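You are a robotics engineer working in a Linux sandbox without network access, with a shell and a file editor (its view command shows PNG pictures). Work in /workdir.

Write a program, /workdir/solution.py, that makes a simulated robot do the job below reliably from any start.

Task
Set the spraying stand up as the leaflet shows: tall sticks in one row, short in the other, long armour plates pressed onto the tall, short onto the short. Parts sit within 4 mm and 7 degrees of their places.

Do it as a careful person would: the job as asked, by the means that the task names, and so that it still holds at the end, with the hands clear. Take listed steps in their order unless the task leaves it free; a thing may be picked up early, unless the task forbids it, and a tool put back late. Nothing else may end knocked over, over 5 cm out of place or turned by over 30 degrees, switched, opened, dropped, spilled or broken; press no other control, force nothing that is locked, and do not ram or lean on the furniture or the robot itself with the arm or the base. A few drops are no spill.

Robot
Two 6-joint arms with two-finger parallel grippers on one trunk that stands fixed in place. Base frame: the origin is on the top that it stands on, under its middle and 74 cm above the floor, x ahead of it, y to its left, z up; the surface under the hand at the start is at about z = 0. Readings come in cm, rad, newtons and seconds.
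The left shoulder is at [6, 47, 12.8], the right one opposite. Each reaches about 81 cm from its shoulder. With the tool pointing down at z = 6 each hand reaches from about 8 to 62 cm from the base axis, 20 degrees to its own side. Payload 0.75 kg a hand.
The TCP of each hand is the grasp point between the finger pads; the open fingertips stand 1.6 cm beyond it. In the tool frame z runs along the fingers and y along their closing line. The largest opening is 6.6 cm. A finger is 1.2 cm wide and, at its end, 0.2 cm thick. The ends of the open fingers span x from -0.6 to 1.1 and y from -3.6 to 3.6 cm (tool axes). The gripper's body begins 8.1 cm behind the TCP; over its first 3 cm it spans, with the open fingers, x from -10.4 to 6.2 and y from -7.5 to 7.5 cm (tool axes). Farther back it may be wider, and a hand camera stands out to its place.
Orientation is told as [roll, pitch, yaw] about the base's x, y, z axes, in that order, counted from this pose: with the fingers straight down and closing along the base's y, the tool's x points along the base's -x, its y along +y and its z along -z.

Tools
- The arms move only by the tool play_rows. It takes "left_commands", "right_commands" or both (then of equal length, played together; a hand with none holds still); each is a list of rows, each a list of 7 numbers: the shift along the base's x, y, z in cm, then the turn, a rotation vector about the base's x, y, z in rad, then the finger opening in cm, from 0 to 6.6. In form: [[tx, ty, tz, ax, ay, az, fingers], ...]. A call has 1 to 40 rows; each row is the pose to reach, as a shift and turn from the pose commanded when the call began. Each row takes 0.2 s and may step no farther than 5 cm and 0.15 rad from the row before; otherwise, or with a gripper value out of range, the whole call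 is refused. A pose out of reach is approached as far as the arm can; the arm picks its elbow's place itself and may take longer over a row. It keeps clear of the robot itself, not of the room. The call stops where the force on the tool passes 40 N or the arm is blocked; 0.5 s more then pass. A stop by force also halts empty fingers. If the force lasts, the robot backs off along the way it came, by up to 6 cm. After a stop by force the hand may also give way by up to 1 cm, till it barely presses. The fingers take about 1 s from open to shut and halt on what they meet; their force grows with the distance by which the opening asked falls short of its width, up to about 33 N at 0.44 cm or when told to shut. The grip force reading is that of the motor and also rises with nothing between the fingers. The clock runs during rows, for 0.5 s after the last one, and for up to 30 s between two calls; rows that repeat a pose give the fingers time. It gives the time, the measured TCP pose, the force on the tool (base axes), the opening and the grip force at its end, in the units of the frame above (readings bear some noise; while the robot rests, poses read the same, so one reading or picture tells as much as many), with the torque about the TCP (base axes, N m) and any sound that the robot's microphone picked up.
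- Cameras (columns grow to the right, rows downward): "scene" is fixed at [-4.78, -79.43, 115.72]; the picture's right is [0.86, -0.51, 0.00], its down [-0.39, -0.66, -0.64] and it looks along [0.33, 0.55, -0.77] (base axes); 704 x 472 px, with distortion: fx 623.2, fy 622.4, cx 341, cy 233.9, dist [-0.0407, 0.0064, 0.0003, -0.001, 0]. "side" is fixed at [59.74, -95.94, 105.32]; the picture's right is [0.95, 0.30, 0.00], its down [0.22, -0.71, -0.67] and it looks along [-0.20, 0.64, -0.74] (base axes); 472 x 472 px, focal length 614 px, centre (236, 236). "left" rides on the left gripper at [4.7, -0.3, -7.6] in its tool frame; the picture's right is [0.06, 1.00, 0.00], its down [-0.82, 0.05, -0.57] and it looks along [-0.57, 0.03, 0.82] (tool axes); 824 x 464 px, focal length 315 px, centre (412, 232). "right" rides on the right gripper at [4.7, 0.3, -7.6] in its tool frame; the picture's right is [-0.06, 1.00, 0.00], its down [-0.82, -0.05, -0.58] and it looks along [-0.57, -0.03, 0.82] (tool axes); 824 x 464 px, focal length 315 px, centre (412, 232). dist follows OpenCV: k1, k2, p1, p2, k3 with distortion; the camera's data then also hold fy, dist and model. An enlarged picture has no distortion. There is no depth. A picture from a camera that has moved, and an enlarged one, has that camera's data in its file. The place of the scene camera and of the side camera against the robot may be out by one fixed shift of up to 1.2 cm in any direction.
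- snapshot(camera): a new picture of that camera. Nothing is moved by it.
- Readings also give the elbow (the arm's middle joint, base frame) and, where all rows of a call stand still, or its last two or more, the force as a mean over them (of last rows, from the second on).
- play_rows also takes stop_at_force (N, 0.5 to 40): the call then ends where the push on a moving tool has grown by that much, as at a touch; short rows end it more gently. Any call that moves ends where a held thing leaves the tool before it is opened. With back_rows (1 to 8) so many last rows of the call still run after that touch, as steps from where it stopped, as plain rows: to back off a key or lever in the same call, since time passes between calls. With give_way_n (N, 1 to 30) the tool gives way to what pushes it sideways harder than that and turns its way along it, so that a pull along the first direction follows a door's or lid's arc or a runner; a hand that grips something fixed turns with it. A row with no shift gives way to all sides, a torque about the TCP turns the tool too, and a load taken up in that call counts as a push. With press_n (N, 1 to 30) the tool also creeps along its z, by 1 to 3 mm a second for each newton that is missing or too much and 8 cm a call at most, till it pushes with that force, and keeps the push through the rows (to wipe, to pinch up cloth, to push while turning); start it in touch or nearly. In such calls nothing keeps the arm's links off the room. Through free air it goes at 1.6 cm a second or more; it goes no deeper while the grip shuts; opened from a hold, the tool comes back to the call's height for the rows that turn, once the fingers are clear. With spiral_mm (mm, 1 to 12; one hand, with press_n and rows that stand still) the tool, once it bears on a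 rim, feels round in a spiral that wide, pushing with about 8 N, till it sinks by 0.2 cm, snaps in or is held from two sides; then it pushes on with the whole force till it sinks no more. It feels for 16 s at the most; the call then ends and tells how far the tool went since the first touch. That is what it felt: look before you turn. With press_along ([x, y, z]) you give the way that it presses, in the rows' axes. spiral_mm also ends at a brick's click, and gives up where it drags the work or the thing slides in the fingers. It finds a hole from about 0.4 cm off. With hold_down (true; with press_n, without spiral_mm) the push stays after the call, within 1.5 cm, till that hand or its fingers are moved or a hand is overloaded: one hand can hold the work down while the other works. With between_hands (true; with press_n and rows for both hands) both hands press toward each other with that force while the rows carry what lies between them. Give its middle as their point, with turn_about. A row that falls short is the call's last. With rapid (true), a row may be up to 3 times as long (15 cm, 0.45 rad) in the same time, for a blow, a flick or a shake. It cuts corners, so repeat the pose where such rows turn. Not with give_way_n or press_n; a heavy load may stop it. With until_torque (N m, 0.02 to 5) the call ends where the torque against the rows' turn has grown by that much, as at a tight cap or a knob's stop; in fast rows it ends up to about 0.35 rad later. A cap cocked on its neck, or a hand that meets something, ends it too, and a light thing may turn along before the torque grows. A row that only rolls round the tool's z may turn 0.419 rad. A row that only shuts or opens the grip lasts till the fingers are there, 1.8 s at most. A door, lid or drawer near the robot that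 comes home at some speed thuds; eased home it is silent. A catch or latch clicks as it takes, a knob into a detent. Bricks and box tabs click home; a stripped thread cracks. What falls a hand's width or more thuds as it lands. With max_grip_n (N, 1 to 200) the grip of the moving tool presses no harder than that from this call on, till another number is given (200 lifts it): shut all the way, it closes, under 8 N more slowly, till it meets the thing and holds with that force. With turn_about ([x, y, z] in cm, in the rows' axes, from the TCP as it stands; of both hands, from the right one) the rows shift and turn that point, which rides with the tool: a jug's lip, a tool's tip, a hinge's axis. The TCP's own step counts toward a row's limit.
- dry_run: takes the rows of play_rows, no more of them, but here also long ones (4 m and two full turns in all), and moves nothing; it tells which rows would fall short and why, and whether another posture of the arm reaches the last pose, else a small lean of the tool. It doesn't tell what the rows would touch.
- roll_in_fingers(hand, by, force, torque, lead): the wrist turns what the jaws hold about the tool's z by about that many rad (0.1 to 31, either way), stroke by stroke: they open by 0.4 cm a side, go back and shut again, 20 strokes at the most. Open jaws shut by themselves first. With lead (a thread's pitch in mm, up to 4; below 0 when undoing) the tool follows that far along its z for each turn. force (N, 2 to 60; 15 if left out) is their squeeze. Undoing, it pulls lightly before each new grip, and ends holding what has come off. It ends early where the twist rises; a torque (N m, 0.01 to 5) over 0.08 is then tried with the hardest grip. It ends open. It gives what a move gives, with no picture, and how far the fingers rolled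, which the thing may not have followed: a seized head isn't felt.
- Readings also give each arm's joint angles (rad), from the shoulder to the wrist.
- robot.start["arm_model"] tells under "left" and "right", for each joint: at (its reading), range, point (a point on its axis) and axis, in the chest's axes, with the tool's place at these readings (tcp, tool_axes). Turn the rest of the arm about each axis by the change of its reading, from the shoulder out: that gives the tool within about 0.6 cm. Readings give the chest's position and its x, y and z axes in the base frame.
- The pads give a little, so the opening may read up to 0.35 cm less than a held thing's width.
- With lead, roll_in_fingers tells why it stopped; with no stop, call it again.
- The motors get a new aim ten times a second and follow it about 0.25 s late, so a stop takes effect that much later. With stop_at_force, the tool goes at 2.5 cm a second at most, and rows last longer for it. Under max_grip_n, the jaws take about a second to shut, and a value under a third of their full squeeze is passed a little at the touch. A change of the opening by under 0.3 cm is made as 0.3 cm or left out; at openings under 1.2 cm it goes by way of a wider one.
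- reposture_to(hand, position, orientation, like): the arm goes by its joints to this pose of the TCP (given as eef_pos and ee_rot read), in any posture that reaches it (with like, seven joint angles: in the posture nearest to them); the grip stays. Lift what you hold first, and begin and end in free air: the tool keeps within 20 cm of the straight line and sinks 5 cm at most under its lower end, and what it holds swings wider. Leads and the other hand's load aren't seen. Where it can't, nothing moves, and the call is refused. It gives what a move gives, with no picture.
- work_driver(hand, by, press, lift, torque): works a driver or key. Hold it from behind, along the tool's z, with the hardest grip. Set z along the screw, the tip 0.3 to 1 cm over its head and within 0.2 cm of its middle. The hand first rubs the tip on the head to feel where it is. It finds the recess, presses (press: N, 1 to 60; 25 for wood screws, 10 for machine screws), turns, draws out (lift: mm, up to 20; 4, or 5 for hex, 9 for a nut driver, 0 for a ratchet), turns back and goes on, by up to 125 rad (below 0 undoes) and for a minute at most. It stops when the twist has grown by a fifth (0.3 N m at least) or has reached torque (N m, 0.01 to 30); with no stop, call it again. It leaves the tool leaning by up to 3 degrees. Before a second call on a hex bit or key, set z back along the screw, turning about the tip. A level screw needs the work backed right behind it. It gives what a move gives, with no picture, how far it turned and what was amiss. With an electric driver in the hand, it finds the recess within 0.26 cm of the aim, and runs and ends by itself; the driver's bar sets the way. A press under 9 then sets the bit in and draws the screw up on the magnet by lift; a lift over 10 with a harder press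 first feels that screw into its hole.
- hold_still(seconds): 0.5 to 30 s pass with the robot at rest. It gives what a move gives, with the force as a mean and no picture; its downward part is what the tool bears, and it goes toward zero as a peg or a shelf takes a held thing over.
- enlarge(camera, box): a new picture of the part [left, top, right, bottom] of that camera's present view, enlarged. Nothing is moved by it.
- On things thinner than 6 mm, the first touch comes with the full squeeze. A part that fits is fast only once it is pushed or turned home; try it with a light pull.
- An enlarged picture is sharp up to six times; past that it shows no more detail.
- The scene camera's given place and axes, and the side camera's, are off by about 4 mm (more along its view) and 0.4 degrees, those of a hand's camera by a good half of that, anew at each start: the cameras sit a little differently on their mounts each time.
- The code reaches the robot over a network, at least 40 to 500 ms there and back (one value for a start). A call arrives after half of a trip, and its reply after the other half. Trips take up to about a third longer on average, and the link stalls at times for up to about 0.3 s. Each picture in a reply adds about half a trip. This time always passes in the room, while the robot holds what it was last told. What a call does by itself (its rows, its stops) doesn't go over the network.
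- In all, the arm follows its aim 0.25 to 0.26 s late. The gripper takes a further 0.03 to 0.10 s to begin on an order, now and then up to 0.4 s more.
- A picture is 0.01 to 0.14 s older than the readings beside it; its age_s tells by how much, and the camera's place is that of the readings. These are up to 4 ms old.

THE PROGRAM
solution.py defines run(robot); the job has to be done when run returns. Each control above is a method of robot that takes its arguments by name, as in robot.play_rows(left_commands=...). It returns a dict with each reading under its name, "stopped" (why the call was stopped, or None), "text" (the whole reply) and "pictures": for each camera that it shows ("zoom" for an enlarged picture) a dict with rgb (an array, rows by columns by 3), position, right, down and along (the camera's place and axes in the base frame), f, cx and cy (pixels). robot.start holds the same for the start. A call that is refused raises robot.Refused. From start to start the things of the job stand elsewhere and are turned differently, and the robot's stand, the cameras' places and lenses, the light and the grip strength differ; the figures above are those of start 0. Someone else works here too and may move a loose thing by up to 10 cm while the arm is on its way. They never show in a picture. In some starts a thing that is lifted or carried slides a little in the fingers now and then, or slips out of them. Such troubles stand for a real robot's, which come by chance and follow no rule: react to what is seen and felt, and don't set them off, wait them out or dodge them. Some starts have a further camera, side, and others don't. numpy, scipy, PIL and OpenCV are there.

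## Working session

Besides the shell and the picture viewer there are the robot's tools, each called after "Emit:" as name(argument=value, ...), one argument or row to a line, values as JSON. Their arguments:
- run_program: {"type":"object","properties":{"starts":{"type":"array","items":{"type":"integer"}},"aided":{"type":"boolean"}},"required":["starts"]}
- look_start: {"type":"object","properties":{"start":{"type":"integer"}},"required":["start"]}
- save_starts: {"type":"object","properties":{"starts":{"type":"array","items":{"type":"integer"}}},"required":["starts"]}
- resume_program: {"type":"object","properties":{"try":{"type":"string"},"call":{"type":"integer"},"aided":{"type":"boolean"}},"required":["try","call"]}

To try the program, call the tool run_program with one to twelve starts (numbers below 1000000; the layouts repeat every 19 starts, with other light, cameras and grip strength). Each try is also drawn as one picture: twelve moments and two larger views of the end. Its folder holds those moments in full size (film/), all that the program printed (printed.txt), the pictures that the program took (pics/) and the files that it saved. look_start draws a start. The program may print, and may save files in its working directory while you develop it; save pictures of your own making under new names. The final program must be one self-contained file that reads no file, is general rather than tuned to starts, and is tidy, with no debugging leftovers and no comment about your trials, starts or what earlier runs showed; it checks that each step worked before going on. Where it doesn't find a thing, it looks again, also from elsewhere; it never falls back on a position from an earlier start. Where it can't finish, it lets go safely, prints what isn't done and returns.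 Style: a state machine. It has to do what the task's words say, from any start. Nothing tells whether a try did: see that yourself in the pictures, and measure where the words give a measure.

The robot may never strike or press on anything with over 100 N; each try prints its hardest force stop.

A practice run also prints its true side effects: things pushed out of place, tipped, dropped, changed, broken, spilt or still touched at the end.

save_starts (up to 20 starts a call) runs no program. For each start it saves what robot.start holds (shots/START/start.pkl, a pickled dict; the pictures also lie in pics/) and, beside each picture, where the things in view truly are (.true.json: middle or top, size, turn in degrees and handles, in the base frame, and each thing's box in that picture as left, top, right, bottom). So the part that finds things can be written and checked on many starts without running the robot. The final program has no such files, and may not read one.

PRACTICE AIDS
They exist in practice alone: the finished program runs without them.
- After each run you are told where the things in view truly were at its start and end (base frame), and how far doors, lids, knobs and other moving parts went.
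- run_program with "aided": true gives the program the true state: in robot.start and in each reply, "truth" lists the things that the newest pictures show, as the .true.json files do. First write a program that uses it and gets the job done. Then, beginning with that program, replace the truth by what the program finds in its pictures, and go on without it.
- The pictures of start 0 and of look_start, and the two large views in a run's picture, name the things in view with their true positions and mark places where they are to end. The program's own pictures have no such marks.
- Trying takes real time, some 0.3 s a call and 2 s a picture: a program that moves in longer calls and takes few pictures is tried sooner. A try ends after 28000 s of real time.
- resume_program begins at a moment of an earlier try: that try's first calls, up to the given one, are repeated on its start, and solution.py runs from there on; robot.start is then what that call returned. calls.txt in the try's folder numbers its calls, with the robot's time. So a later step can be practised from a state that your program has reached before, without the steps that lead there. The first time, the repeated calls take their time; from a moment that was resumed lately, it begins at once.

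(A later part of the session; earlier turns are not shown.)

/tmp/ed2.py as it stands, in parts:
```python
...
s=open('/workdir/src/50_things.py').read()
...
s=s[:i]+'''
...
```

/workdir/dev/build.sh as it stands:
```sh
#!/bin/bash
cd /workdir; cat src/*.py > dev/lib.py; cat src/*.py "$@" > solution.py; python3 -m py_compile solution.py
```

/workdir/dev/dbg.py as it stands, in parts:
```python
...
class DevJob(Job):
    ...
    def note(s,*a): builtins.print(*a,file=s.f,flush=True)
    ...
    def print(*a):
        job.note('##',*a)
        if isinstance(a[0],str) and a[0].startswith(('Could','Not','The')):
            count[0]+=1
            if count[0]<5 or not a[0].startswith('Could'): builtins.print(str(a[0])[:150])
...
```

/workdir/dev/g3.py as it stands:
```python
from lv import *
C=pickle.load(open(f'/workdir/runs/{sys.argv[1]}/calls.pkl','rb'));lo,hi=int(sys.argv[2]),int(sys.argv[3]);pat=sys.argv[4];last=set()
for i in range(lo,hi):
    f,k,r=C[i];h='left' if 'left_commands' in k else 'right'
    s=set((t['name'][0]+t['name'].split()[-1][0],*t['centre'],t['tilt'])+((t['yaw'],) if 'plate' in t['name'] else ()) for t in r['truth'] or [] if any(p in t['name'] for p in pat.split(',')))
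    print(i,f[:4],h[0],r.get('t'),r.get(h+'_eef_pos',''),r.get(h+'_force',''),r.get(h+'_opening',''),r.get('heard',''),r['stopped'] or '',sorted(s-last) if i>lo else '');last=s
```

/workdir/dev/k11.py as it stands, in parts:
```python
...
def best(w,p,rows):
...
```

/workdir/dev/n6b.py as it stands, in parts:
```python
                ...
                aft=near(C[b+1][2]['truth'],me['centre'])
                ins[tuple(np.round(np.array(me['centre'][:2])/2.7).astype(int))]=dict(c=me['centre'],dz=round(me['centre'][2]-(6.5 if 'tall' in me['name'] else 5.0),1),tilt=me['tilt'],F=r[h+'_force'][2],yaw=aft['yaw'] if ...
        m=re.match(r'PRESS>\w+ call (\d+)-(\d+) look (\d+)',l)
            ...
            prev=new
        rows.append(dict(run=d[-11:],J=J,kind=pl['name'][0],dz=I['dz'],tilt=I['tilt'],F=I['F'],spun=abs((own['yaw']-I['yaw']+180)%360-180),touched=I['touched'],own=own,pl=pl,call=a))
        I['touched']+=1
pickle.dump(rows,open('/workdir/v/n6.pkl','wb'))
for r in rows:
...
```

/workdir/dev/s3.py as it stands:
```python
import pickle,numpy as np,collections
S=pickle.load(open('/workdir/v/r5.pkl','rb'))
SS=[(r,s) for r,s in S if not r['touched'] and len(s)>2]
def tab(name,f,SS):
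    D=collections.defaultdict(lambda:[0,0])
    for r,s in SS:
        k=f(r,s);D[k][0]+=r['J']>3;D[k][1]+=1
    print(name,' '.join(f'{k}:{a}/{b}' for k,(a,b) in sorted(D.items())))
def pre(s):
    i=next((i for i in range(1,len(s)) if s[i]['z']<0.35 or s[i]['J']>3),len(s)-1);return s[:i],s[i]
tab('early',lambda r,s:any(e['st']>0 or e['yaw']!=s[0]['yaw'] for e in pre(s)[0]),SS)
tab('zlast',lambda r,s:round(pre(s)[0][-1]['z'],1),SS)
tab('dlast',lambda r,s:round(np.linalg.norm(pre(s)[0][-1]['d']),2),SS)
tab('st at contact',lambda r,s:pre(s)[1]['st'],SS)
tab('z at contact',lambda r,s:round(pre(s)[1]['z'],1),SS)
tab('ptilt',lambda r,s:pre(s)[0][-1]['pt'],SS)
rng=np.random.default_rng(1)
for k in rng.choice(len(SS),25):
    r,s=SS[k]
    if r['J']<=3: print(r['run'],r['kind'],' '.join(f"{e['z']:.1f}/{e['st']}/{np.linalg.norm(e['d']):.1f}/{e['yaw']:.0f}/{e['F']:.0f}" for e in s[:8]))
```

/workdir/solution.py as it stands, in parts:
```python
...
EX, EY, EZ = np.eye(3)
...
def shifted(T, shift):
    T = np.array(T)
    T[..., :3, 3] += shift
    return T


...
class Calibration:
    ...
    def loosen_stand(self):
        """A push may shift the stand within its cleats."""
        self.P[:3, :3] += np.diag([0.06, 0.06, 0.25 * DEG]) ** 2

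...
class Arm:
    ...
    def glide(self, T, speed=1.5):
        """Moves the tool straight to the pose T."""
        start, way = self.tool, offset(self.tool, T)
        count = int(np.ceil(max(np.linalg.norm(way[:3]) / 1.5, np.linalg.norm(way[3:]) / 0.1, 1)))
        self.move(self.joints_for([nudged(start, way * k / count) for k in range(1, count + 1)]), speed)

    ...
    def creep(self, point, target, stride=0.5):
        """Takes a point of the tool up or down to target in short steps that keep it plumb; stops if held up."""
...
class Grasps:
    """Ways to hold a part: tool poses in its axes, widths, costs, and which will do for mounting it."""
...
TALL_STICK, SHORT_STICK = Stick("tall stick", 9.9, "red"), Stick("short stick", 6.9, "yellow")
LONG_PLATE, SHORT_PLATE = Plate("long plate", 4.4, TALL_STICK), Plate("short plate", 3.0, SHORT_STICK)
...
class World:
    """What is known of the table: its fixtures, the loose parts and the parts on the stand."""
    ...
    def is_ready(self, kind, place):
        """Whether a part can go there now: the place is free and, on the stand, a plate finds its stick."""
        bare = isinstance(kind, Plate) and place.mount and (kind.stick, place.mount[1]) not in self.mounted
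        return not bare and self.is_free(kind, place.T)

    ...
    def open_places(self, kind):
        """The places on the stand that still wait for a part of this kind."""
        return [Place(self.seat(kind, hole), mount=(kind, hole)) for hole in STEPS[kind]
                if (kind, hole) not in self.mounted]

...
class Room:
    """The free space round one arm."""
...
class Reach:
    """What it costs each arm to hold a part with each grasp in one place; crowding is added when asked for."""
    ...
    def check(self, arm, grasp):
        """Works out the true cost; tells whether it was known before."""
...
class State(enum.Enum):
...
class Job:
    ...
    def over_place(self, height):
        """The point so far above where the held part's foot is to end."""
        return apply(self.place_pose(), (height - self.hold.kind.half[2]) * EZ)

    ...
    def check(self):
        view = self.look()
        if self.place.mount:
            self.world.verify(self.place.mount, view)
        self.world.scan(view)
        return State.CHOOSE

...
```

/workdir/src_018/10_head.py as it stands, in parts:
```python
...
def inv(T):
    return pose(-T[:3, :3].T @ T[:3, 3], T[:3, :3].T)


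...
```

```bash
cd /workdir; grep -n "" runs/031_start95/trace.txt | sed -n '136,400p' | grep -v "APPROACH>GRIP\|GRIP>CARRY\|CARRY>ALIGN\|RELEASE>CHECK" | cut -c1-150 | tail -75; cd dev; python3 g3.py 031_start95 238 262 tall | cut -c1-260
```

```text
137:CHECK>CHOOSE call 540-541 look 134 t None cpu 0.2 [-0.05  0.04  0.01 -0.16 -0.09  1.05]False
138:CHOOSE>APPROACH call 541-541 look 134 t None cpu 0.6 left short plate [23.2  -5.95  1.42] up[0.01 0.   1.  ] w1.8 -> 7 cost 3.2 z[ 0.03 -0.25 -0.9
142:ALIGN>PRESS call 555-561 look 139 t None cpu 1.1 
143:PRESS>RELEASE call 561-572 look 139 t 942.1 cpu 0.1 
145:CHECK>CHOOSE call 574-575 look 140 t None cpu 0.7 [-0.15  0.04 -0.17 -0.01 -2.25  0.42]True
146:CHOOSE>APPROACH call 575-575 look 140 t None cpu 2.4 right short stick [42.34 -4.92  3.81] up[-1.  0. -0.] w1.2 -> [24.59 -4.31  1.4 ] cost 21.2 z
149:CARRY>LAY_ASIDE call 586-587 look 143 t None cpu 0.2 
150:LAY_ASIDE>CHOOSE call 587-594 look 145 t None cpu 2.0 
151:CHOOSE>APPROACH call 594-594 look 145 t None cpu 0.6 left short stick [27.35  5.38  1.4 ] up[-1. -0. -0.] w1.2 -> 6 cost 6.6 z[-0.43 -0.25 -0.87]
155:ALIGN>INSERT call 607-615 look 151 t None cpu 1.0 
156:INSERT>RELEASE call 615-620 look 152 t 1032.8 cpu 0.2 
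158:CHECK>CHOOSE call 622-623 look 153 t None cpu 1.2 [ 0.02 -0.28 -0.05 -0.12  0.09  1.23]False
159:CHOOSE>APPROACH call 623-623 look 153 t None cpu 0.4 right short plate [ 27.18 -32.07   1.45] up[ 0.   -0.01  1.  ] w1.8 -> 6 cost 2.9 z[ 0.01 -0.
163:ALIGN>PRESS call 637-641 look 158 t None cpu 1.3 
164:PRESS>RELEASE call 641-654 look 158 t 1092.2 cpu 0.1 
166:CHECK>CHOOSE call 656-657 look 159 t None cpu 0.8 [-0.02  0.02 -0.07  0.11  0.97  0.37]True
167:CHOOSE>APPROACH call 657-657 look 159 t None cpu 0.3 right short plate [ 38.46 -24.08   1.47] up[-0.  0.  1.] w1.8 -> 5 cost 2.8 z[-0. -0. -1.]
171:ALIGN>PRESS call 667-672 look 164 t None cpu 1.3 
172:PRESS>RELEASE call 672-686 look 164 t 1146.0 cpu 0.1 
174:CHECK>CHOOSE call 688-689 look 165 t None cpu 1.5 [ 0.03  0.02 -0.06  0.35  1.15  6.92]True
175:CHOOSE>TURN call 689-689 look 165 t None cpu 0.0 
176:TURN>CHECK call 689-699 look 166 t 1167.5 cpu 0.2 
177:CHECK>CHOOSE call 699-700 look 167 t None cpu 0.9 [-0.02 -0.02 -0.05 -0.26 -0.01 -1.  ]True
178:CHOOSE>APPROACH call 700-700 look 167 t None cpu 0.2 right short plate [ 45.64 -47.98   1.43] up[ 0.   -0.01  1.  ] w1.8 -> 4 cost 3.0 z[ 0.    0.
182:ALIGN>PRESS call 714-720 look 172 t None cpu 1.2 
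183:PRESS>RELEASE call 720-735 look 172 t 1228.3 cpu 0.1 
185:CHECK>CHOOSE call 737-738 look 173 t None cpu 0.5 [-0.04  0.02 -0.02  0.05  0.93 -0.24]True
186:CHOOSE>INSPECT call 738-738 look 173 t None cpu 0.0 
187:INSPECT>CHOOSE call 738-740 look 174 t None cpu 0.9 
188:CHOOSE>TURN call 740-740 look 174 t None cpu 0.0 
189:TURN>CHECK call 740-750 look 175 t 1255.8 cpu 0.2 
190:CHECK>CHOOSE call 750-751 look 176 t None cpu 0.2 [-0.07 -0.    0.04  0.17  0.89 -1.02]True
191:CHOOSE>APPROACH call 751-751 look 176 t None cpu 1.1 left long plate [37.7  13.25  1.7 ] up[-0. -1.  0.] w4.4 -> [27.68  0.64  1.45] cost 8.9 z[ 0
195:ALIGN>CARRY call 765-766 look 180 t None cpu 1.5 
197:ALIGN>CARRY call 769-770 look 182 t None cpu 0.7 
199:ALIGN>SET_DOWN call 772-773 look 184 t None cpu 0.5 
200:SET_DOWN>RELEASE call 773-778 look 184 t 1311.8 cpu 0.0 
202:CHECK>CHOOSE call 780-781 look 185 t None cpu 1.3 
203:CHOOSE>APPROACH call 781-781 look 185 t None cpu 0.8 right tall stick [27.58  5.18  1.4 ] up[-1.  0.  0.] w1.2 -> [ 24.37 -16.81   1.4 ] cost 9.8 
207:ALIGN>SET_DOWN call 795-796 look 189 t None cpu 0.3 
208:SET_DOWN>RELEASE call 796-800 look 189 t 1357.3 cpu 0.0 
210:CHECK>CHOOSE call 802-803 look 190 t None cpu 0.7 
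211:CHOOSE>APPROACH call 803-803 look 190 t None cpu 0.6 left tall stick [ 24.55 -16.83   1.41] up[-1. -0.  0.] w1.2 -> 3 cost 5.9 z[ 0.3  -0.53 -0.79
215:ALIGN>INSERT call 816-821 look 195 t None cpu 1.5 
216:INSERT>RELEASE call 821-826 look 196 t 1409.9 cpu 0.2 
218:CHECK>CHOOSE call 828-829 look 197 t None cpu 1.0 [-0.03 -0.02  0.03  0.35 -0.26  1.16]False
219:CHOOSE>SEARCH call 829-829 look 197 t None cpu 0.0 
220:SEARCH>CHOOSE call 829-831 look 198 t None cpu 0.7 [0, 0, 0, 0]
221:CHOOSE>THUMB call 831-831 look 198 t None cpu 0.0 
222:## Could not press a stiff plate home with the shut fingers: the right arm was stopped: stopped in row 3 (right hand): the force on the tool passe
223:THUMB>RECOVER call 831-846 look 199 t 1446.9 cpu 0.3 
224:RECOVER>CHOOSE call 846-849 look 200 t None cpu 0.1 
225:CHOOSE>THUMB call 849-849 look 200 t None cpu 0.0 
226:THUMB>CHECK call 849-866 look 201 t 1477.3 cpu 0.3 
227:CHECK>CHOOSE call 866-867 look 202 t None cpu 0.2 [ 0.01 -0.04 -0.01 -0.05 -0.72 74.6 ]False
228:CHOOSE>THUMB call 867-867 look 202 t None cpu 0.0 
229:THUMB>CHECK call 867-884 look 203 t 1503.3 cpu 0.3 
230:CHECK>CHOOSE call 884-885 look 204 t None cpu 0.2 [-0.01 -0.03 -0.02  0.01 -0.51 74.7 ]False
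231:CHOOSE>THUMB call 885-885 look 204 t None cpu 0.0 
232:THUMB>CHECK call 885-901 look 205 t 1528.2 cpu 0.3 
233:CHECK>CHOOSE call 901-902 look 206 t None cpu 0.2 [ 0.   -0.06 -0.   -0.05 -0.68 74.64]False
234:CHOOSE>TURN call 902-902 look 206 t None cpu 0.0 
235:TURN>CHECK call 902-912 look 207 t 1550.3 cpu 0.2 
236:CHECK>CHOOSE call 912-913 look 208 t None cpu 0.3 [-0.02  0.01  0.02 -0.51 -0.68 54.45]False
237:CHOOSE>INSPECT call 913-913 look 208 t None cpu 0.0 
238:INSPECT>CHOOSE call 913-916 look 209 t None cpu 1.1 
239:CHOOSE>INSPECT call 916-916 look 209 t None cpu 0.0 
240:INSPECT>FINISH call 916-916 look 209 t None cpu 0.0 
241:## Not done: long plate 4
242:FINISH>FINISH call 916-917 look 209 t 1564.8 cpu 0.0 
238 snap r None      
239 play r 420.9 [44.28, -18.23, 15.78] [1.7, 1.0, 3.8] 1.66   []
240 snap r None      []
241 play r 423.2 [44.42, -18.07, 15.18] [3.7, 2.0, 3.1] 1.66   []
242 play r 424.9 [44.16, -18.0, 14.57] [3.1, 1.1, 2.8] 1.66   []
243 play r 426.1 [44.34, -17.9, 14.16] [1.0, 1.1, 3.6] 1.66   []
244 play r 427.8 [44.1, -18.02, 13.31] [1.7, 1.7, 2.7] 1.66   []
245 snap r None      []
246 play r 429.5 [44.17, -18.06, 13.26] [-2.8, -1.2, 0.9] 1.66   []
247 play r 430.8 [44.23, -18.0, 13.26] [-1.1, -0.8, 1.4] 1.66   []
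248 play r 432.1 [44.24, -17.99, 13.12] [-3.6, -2.4, -0.3] 1.66   []
249 snap r None      []
250 play r 434.2 [44.11, -18.11, 12.43] [0.4, 0.6, 3.2] 1.66   []
251 play r 435.5 [44.11, -18.12, 11.76] [2.2, 1.4, 1.7] 1.66   []
252 play r 437.4 [44.09, -18.09, 11.97] [0.2, 0.4, -2.2] 1.66   []
253 play r 438.7 [44.2, -18.09, 12.14] [-0.7, -0.3, -3.4] 1.66   []
254 play r 439.9 [44.36, -17.97, 12.59] [-1.1, -0.7, -3.6] 1.66   []
255 play r 441.3 [44.53, -17.87, 13.15] [3.4, 3.1, -2.3] 1.66   []
256 play r 443.1 [44.39, -17.93, 12.82] [3.1, 2.9, 1.7] 1.66   []
257 play r 444.4 [44.38, -17.97, 12.6] [3.4, 2.2, 2.4] 1.66   []
258 play r 445.8 [44.28, -18.03, 12.09] [3.8, 3.0, 2.1] 1.66   []
259 play r 447.1 [44.11, -18.03, 11.6] [-3.5, -2.5, 1.0] 1.66   []
260 play r 448.0 [43.99, -17.9, 11.59] [-1.0, -0.3, -0.5] 1.66   []
261 snap r None      []
```

```bash
cd /workdir/dev; cat >> s3.py <<'E'
print()
def dd(s,z):
    u=[]
    for e in s:
        if e['z']<z or e['J']>3: break
        u.append(e)
    return round(np.linalg.norm(u[-1]['d']),2) if u else -1
tab('d>=.8',lambda r,s:dd(s,0.8),SS)
tab('d>=.7',lambda r,s:dd(s,0.7),SS)
tab('dlast not early',lambda r,s:round(np.linalg.norm(pre(s)[0][-1]['d']),2),[(r,s) for r,s in SS if not any(e['st']>0 or e['yaw']!=s[0]['yaw'] for e in pre(s)[0])])
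def first(s): return next((e for e in s if e['st']>0 or e['yaw']!=s[0]['yaw'] or e['J']>3 or e['z']<0.15),s[-1])
tab('z at first disturbance',lambda r,s:round(first(s)['z'],1),SS)
tab('d at first disturbance',lambda r,s:round(np.linalg.norm(first(s)['d']),1),SS)
E
python3 s3.py | tail -6
```

```text
d>=.8 -1:1/6 0.0:7/74 0.1:15/220 0.14:10/123 0.2:2/35 0.22:2/45 0.28:0/1 0.32:0/3 0.45:0/1
d>=.7 -1:1/4 0.0:7/75 0.1:15/211 0.14:9/121 0.2:2/38 0.22:2/48 0.28:0/4 0.3:0/1 0.32:1/4 0.45:0/2
dlast not early 0.0:9/57 0.1:14/169 0.14:11/116 0.2:1/37 0.22:1/49 0.28:0/5 0.3:0/1 0.32:1/4
z at first disturbance 0.0:0/4 0.1:18/261 0.2:9/107 0.3:3/60 0.4:3/38 0.5:2/24 0.6:2/7 0.7:0/2 0.8:0/1 0.9:0/2 1.4:0/1 1.9:0/1
d at first disturbance 0.0:5/43 0.1:16/220 0.2:7/146 0.3:4/62 0.4:2/29 0.5:2/6 0.6:0/1 0.7:1/1
```

```bash
cd /workdir/dev; sed -e "s/touched=0)/touched=0,n=len(ins))/" -e "s/own=own,pl=pl,call=a)/own=own,pl=pl,call=a,n=I['n'],b=I['b'],since=sum(v['b']>I['b'] for v in ins.values()),moved=np.linalg.norm(np.subtract(own['centre'],I['c'])[:2]),h=h,hole=int(np.linalg.norm(apply(e['stand'],HOLES)[:,:2]-own['centre'][:2],axis=1).argmin()),nb=len(prev),lean=np.degrees(np.arccos(-e['tool'][2,2])))/" -e "s#v/n6.pkl#v/s4.pkl#" n6b.py | sed -n '1,/pickle.dump/p' > s4.py; cat >> s4.py <<'E'
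R=[r for r in rows if not r['touched']]
for name in('n','since','h','hole','nb'):
    print(name,{v:(sum(r['J']>3 for r in R if r[name]==v),sum(r[name]==v for r in R)) for v in sorted({r[name] for r in R})})
f=lambda r:int(r['lean']//10)
print({v:(sum(r['J']>3 for r in R if f(r)==v),sum(f(r)==v for r in R)) for v in sorted({f(r) for r in R})})
print([t['name'] for t in T0])
E
python3 s4.py
```

```text
n {0: (6, 72), 1: (6, 76), 2: (7, 78), 3: (3, 76), 4: (5, 52), 5: (5, 50), 6: (2, 51), 7: (3, 48), 8: (0, 4), 9: (0, 1)}
since {0: (6, 129), 1: (11, 127), 2: (8, 126), 3: (12, 125), 4: (0, 1)}
h {'left': (9, 182), 'right': (28, 326)}
hole {0: (6, 74), 1: (7, 75), 2: (7, 78), 3: (3, 75), 4: (3, 51), 5: (1, 50), 6: (5, 53), 7: (5, 52)}
nb {1: (3, 6), 2: (6, 14), 3: (14, 282), 4: (1, 1), 6: (2, 9), 7: (11, 196)}
{0: (16, 284), 1: (8, 72), 2: (12, 138), 3: (1, 14)}
['tall painting stick', 'tall painting stick', 'tall painting stick', 'tall painting stick', 'short painting stick', 'short painting stick', 'short painting stick', 'short painting stick', 'long bent armour plate', 'long bent armour plate', 'long bent armour plate', 'long bent armour plate', 'short bent armour plate', 'short bent armour plate', 'short bent armour plate', 'short bent armour plate']
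```

```bash
cd /workdir; cat > dev/xj8.py <<'E'


STEPS={TALL_STICK:range(0,4),SHORT_STICK:range(4,8),LONG_PLATE:range(0,4),SHORT_PLATE:range(4,8)}
_ready=World.is_ready
World.is_ready=lambda w,kind,place:_ready(w,place.mount[0] if place.mount else kind,place)
class DevJob(DevJob):
    used=None
    def press(s):
        hold,arm=s.hold,s.arm;snaps=arm.snaps
        s.used=s.used or set()
        if getattr(hold,'final',False): return super().press()
        first=not hasattr(hold,'goal')
        if first: hold.goal=s.place
        h=s.place.mount[1]
        s.note('VAR',int(first),int(h not in s.used),h,len(s.robot.calls));s.used.add(h)
        s.world.calibration.loosen_stand()
        arm.creep(hold.foot,s.over_place(0.0))
        if arm.snaps>snaps:
            hold.part.home=True;return State.RELEASE
        arm.creep(hold.foot,s.over_place(1.3))
        room,grasps=Room(s.world,arm),Grasps([(inv(hold.T),hold.width,0.0,hold.firm)])
        nxt=None
        for p in s.world.open_places(LONG_PLATE)+s.world.open_places(SHORT_PLATE):
            if p.mount[1] not in s.used and s.world.is_ready(hold.kind,p):
                r=Reach([room],hold.kind,p,grasps);r.check(0,0)
                if r.best[0,0]<9: nxt=p;break
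        if nxt is None:
            hold.final=True;nxt=hold.goal
            if nxt.mount==s.place.mount: return State.PRESS
        arm.glide(shifted(arm.tool,1.8*EZ),speed=1.0)
        s.place=nxt;hold.attempts=0
        return State.CARRY
    def inspect(s): return State.FINISH
    def touch_up(s): return None
    def blocked_later(s): return None
    def finish(s): return State.FINISH
Job.MAX_TROUBLES=6
E
dev/build.sh dev/dbg.py dev/xj8.py; cp solution.py v/xj8_solution.py
```

```text
(no output)
```

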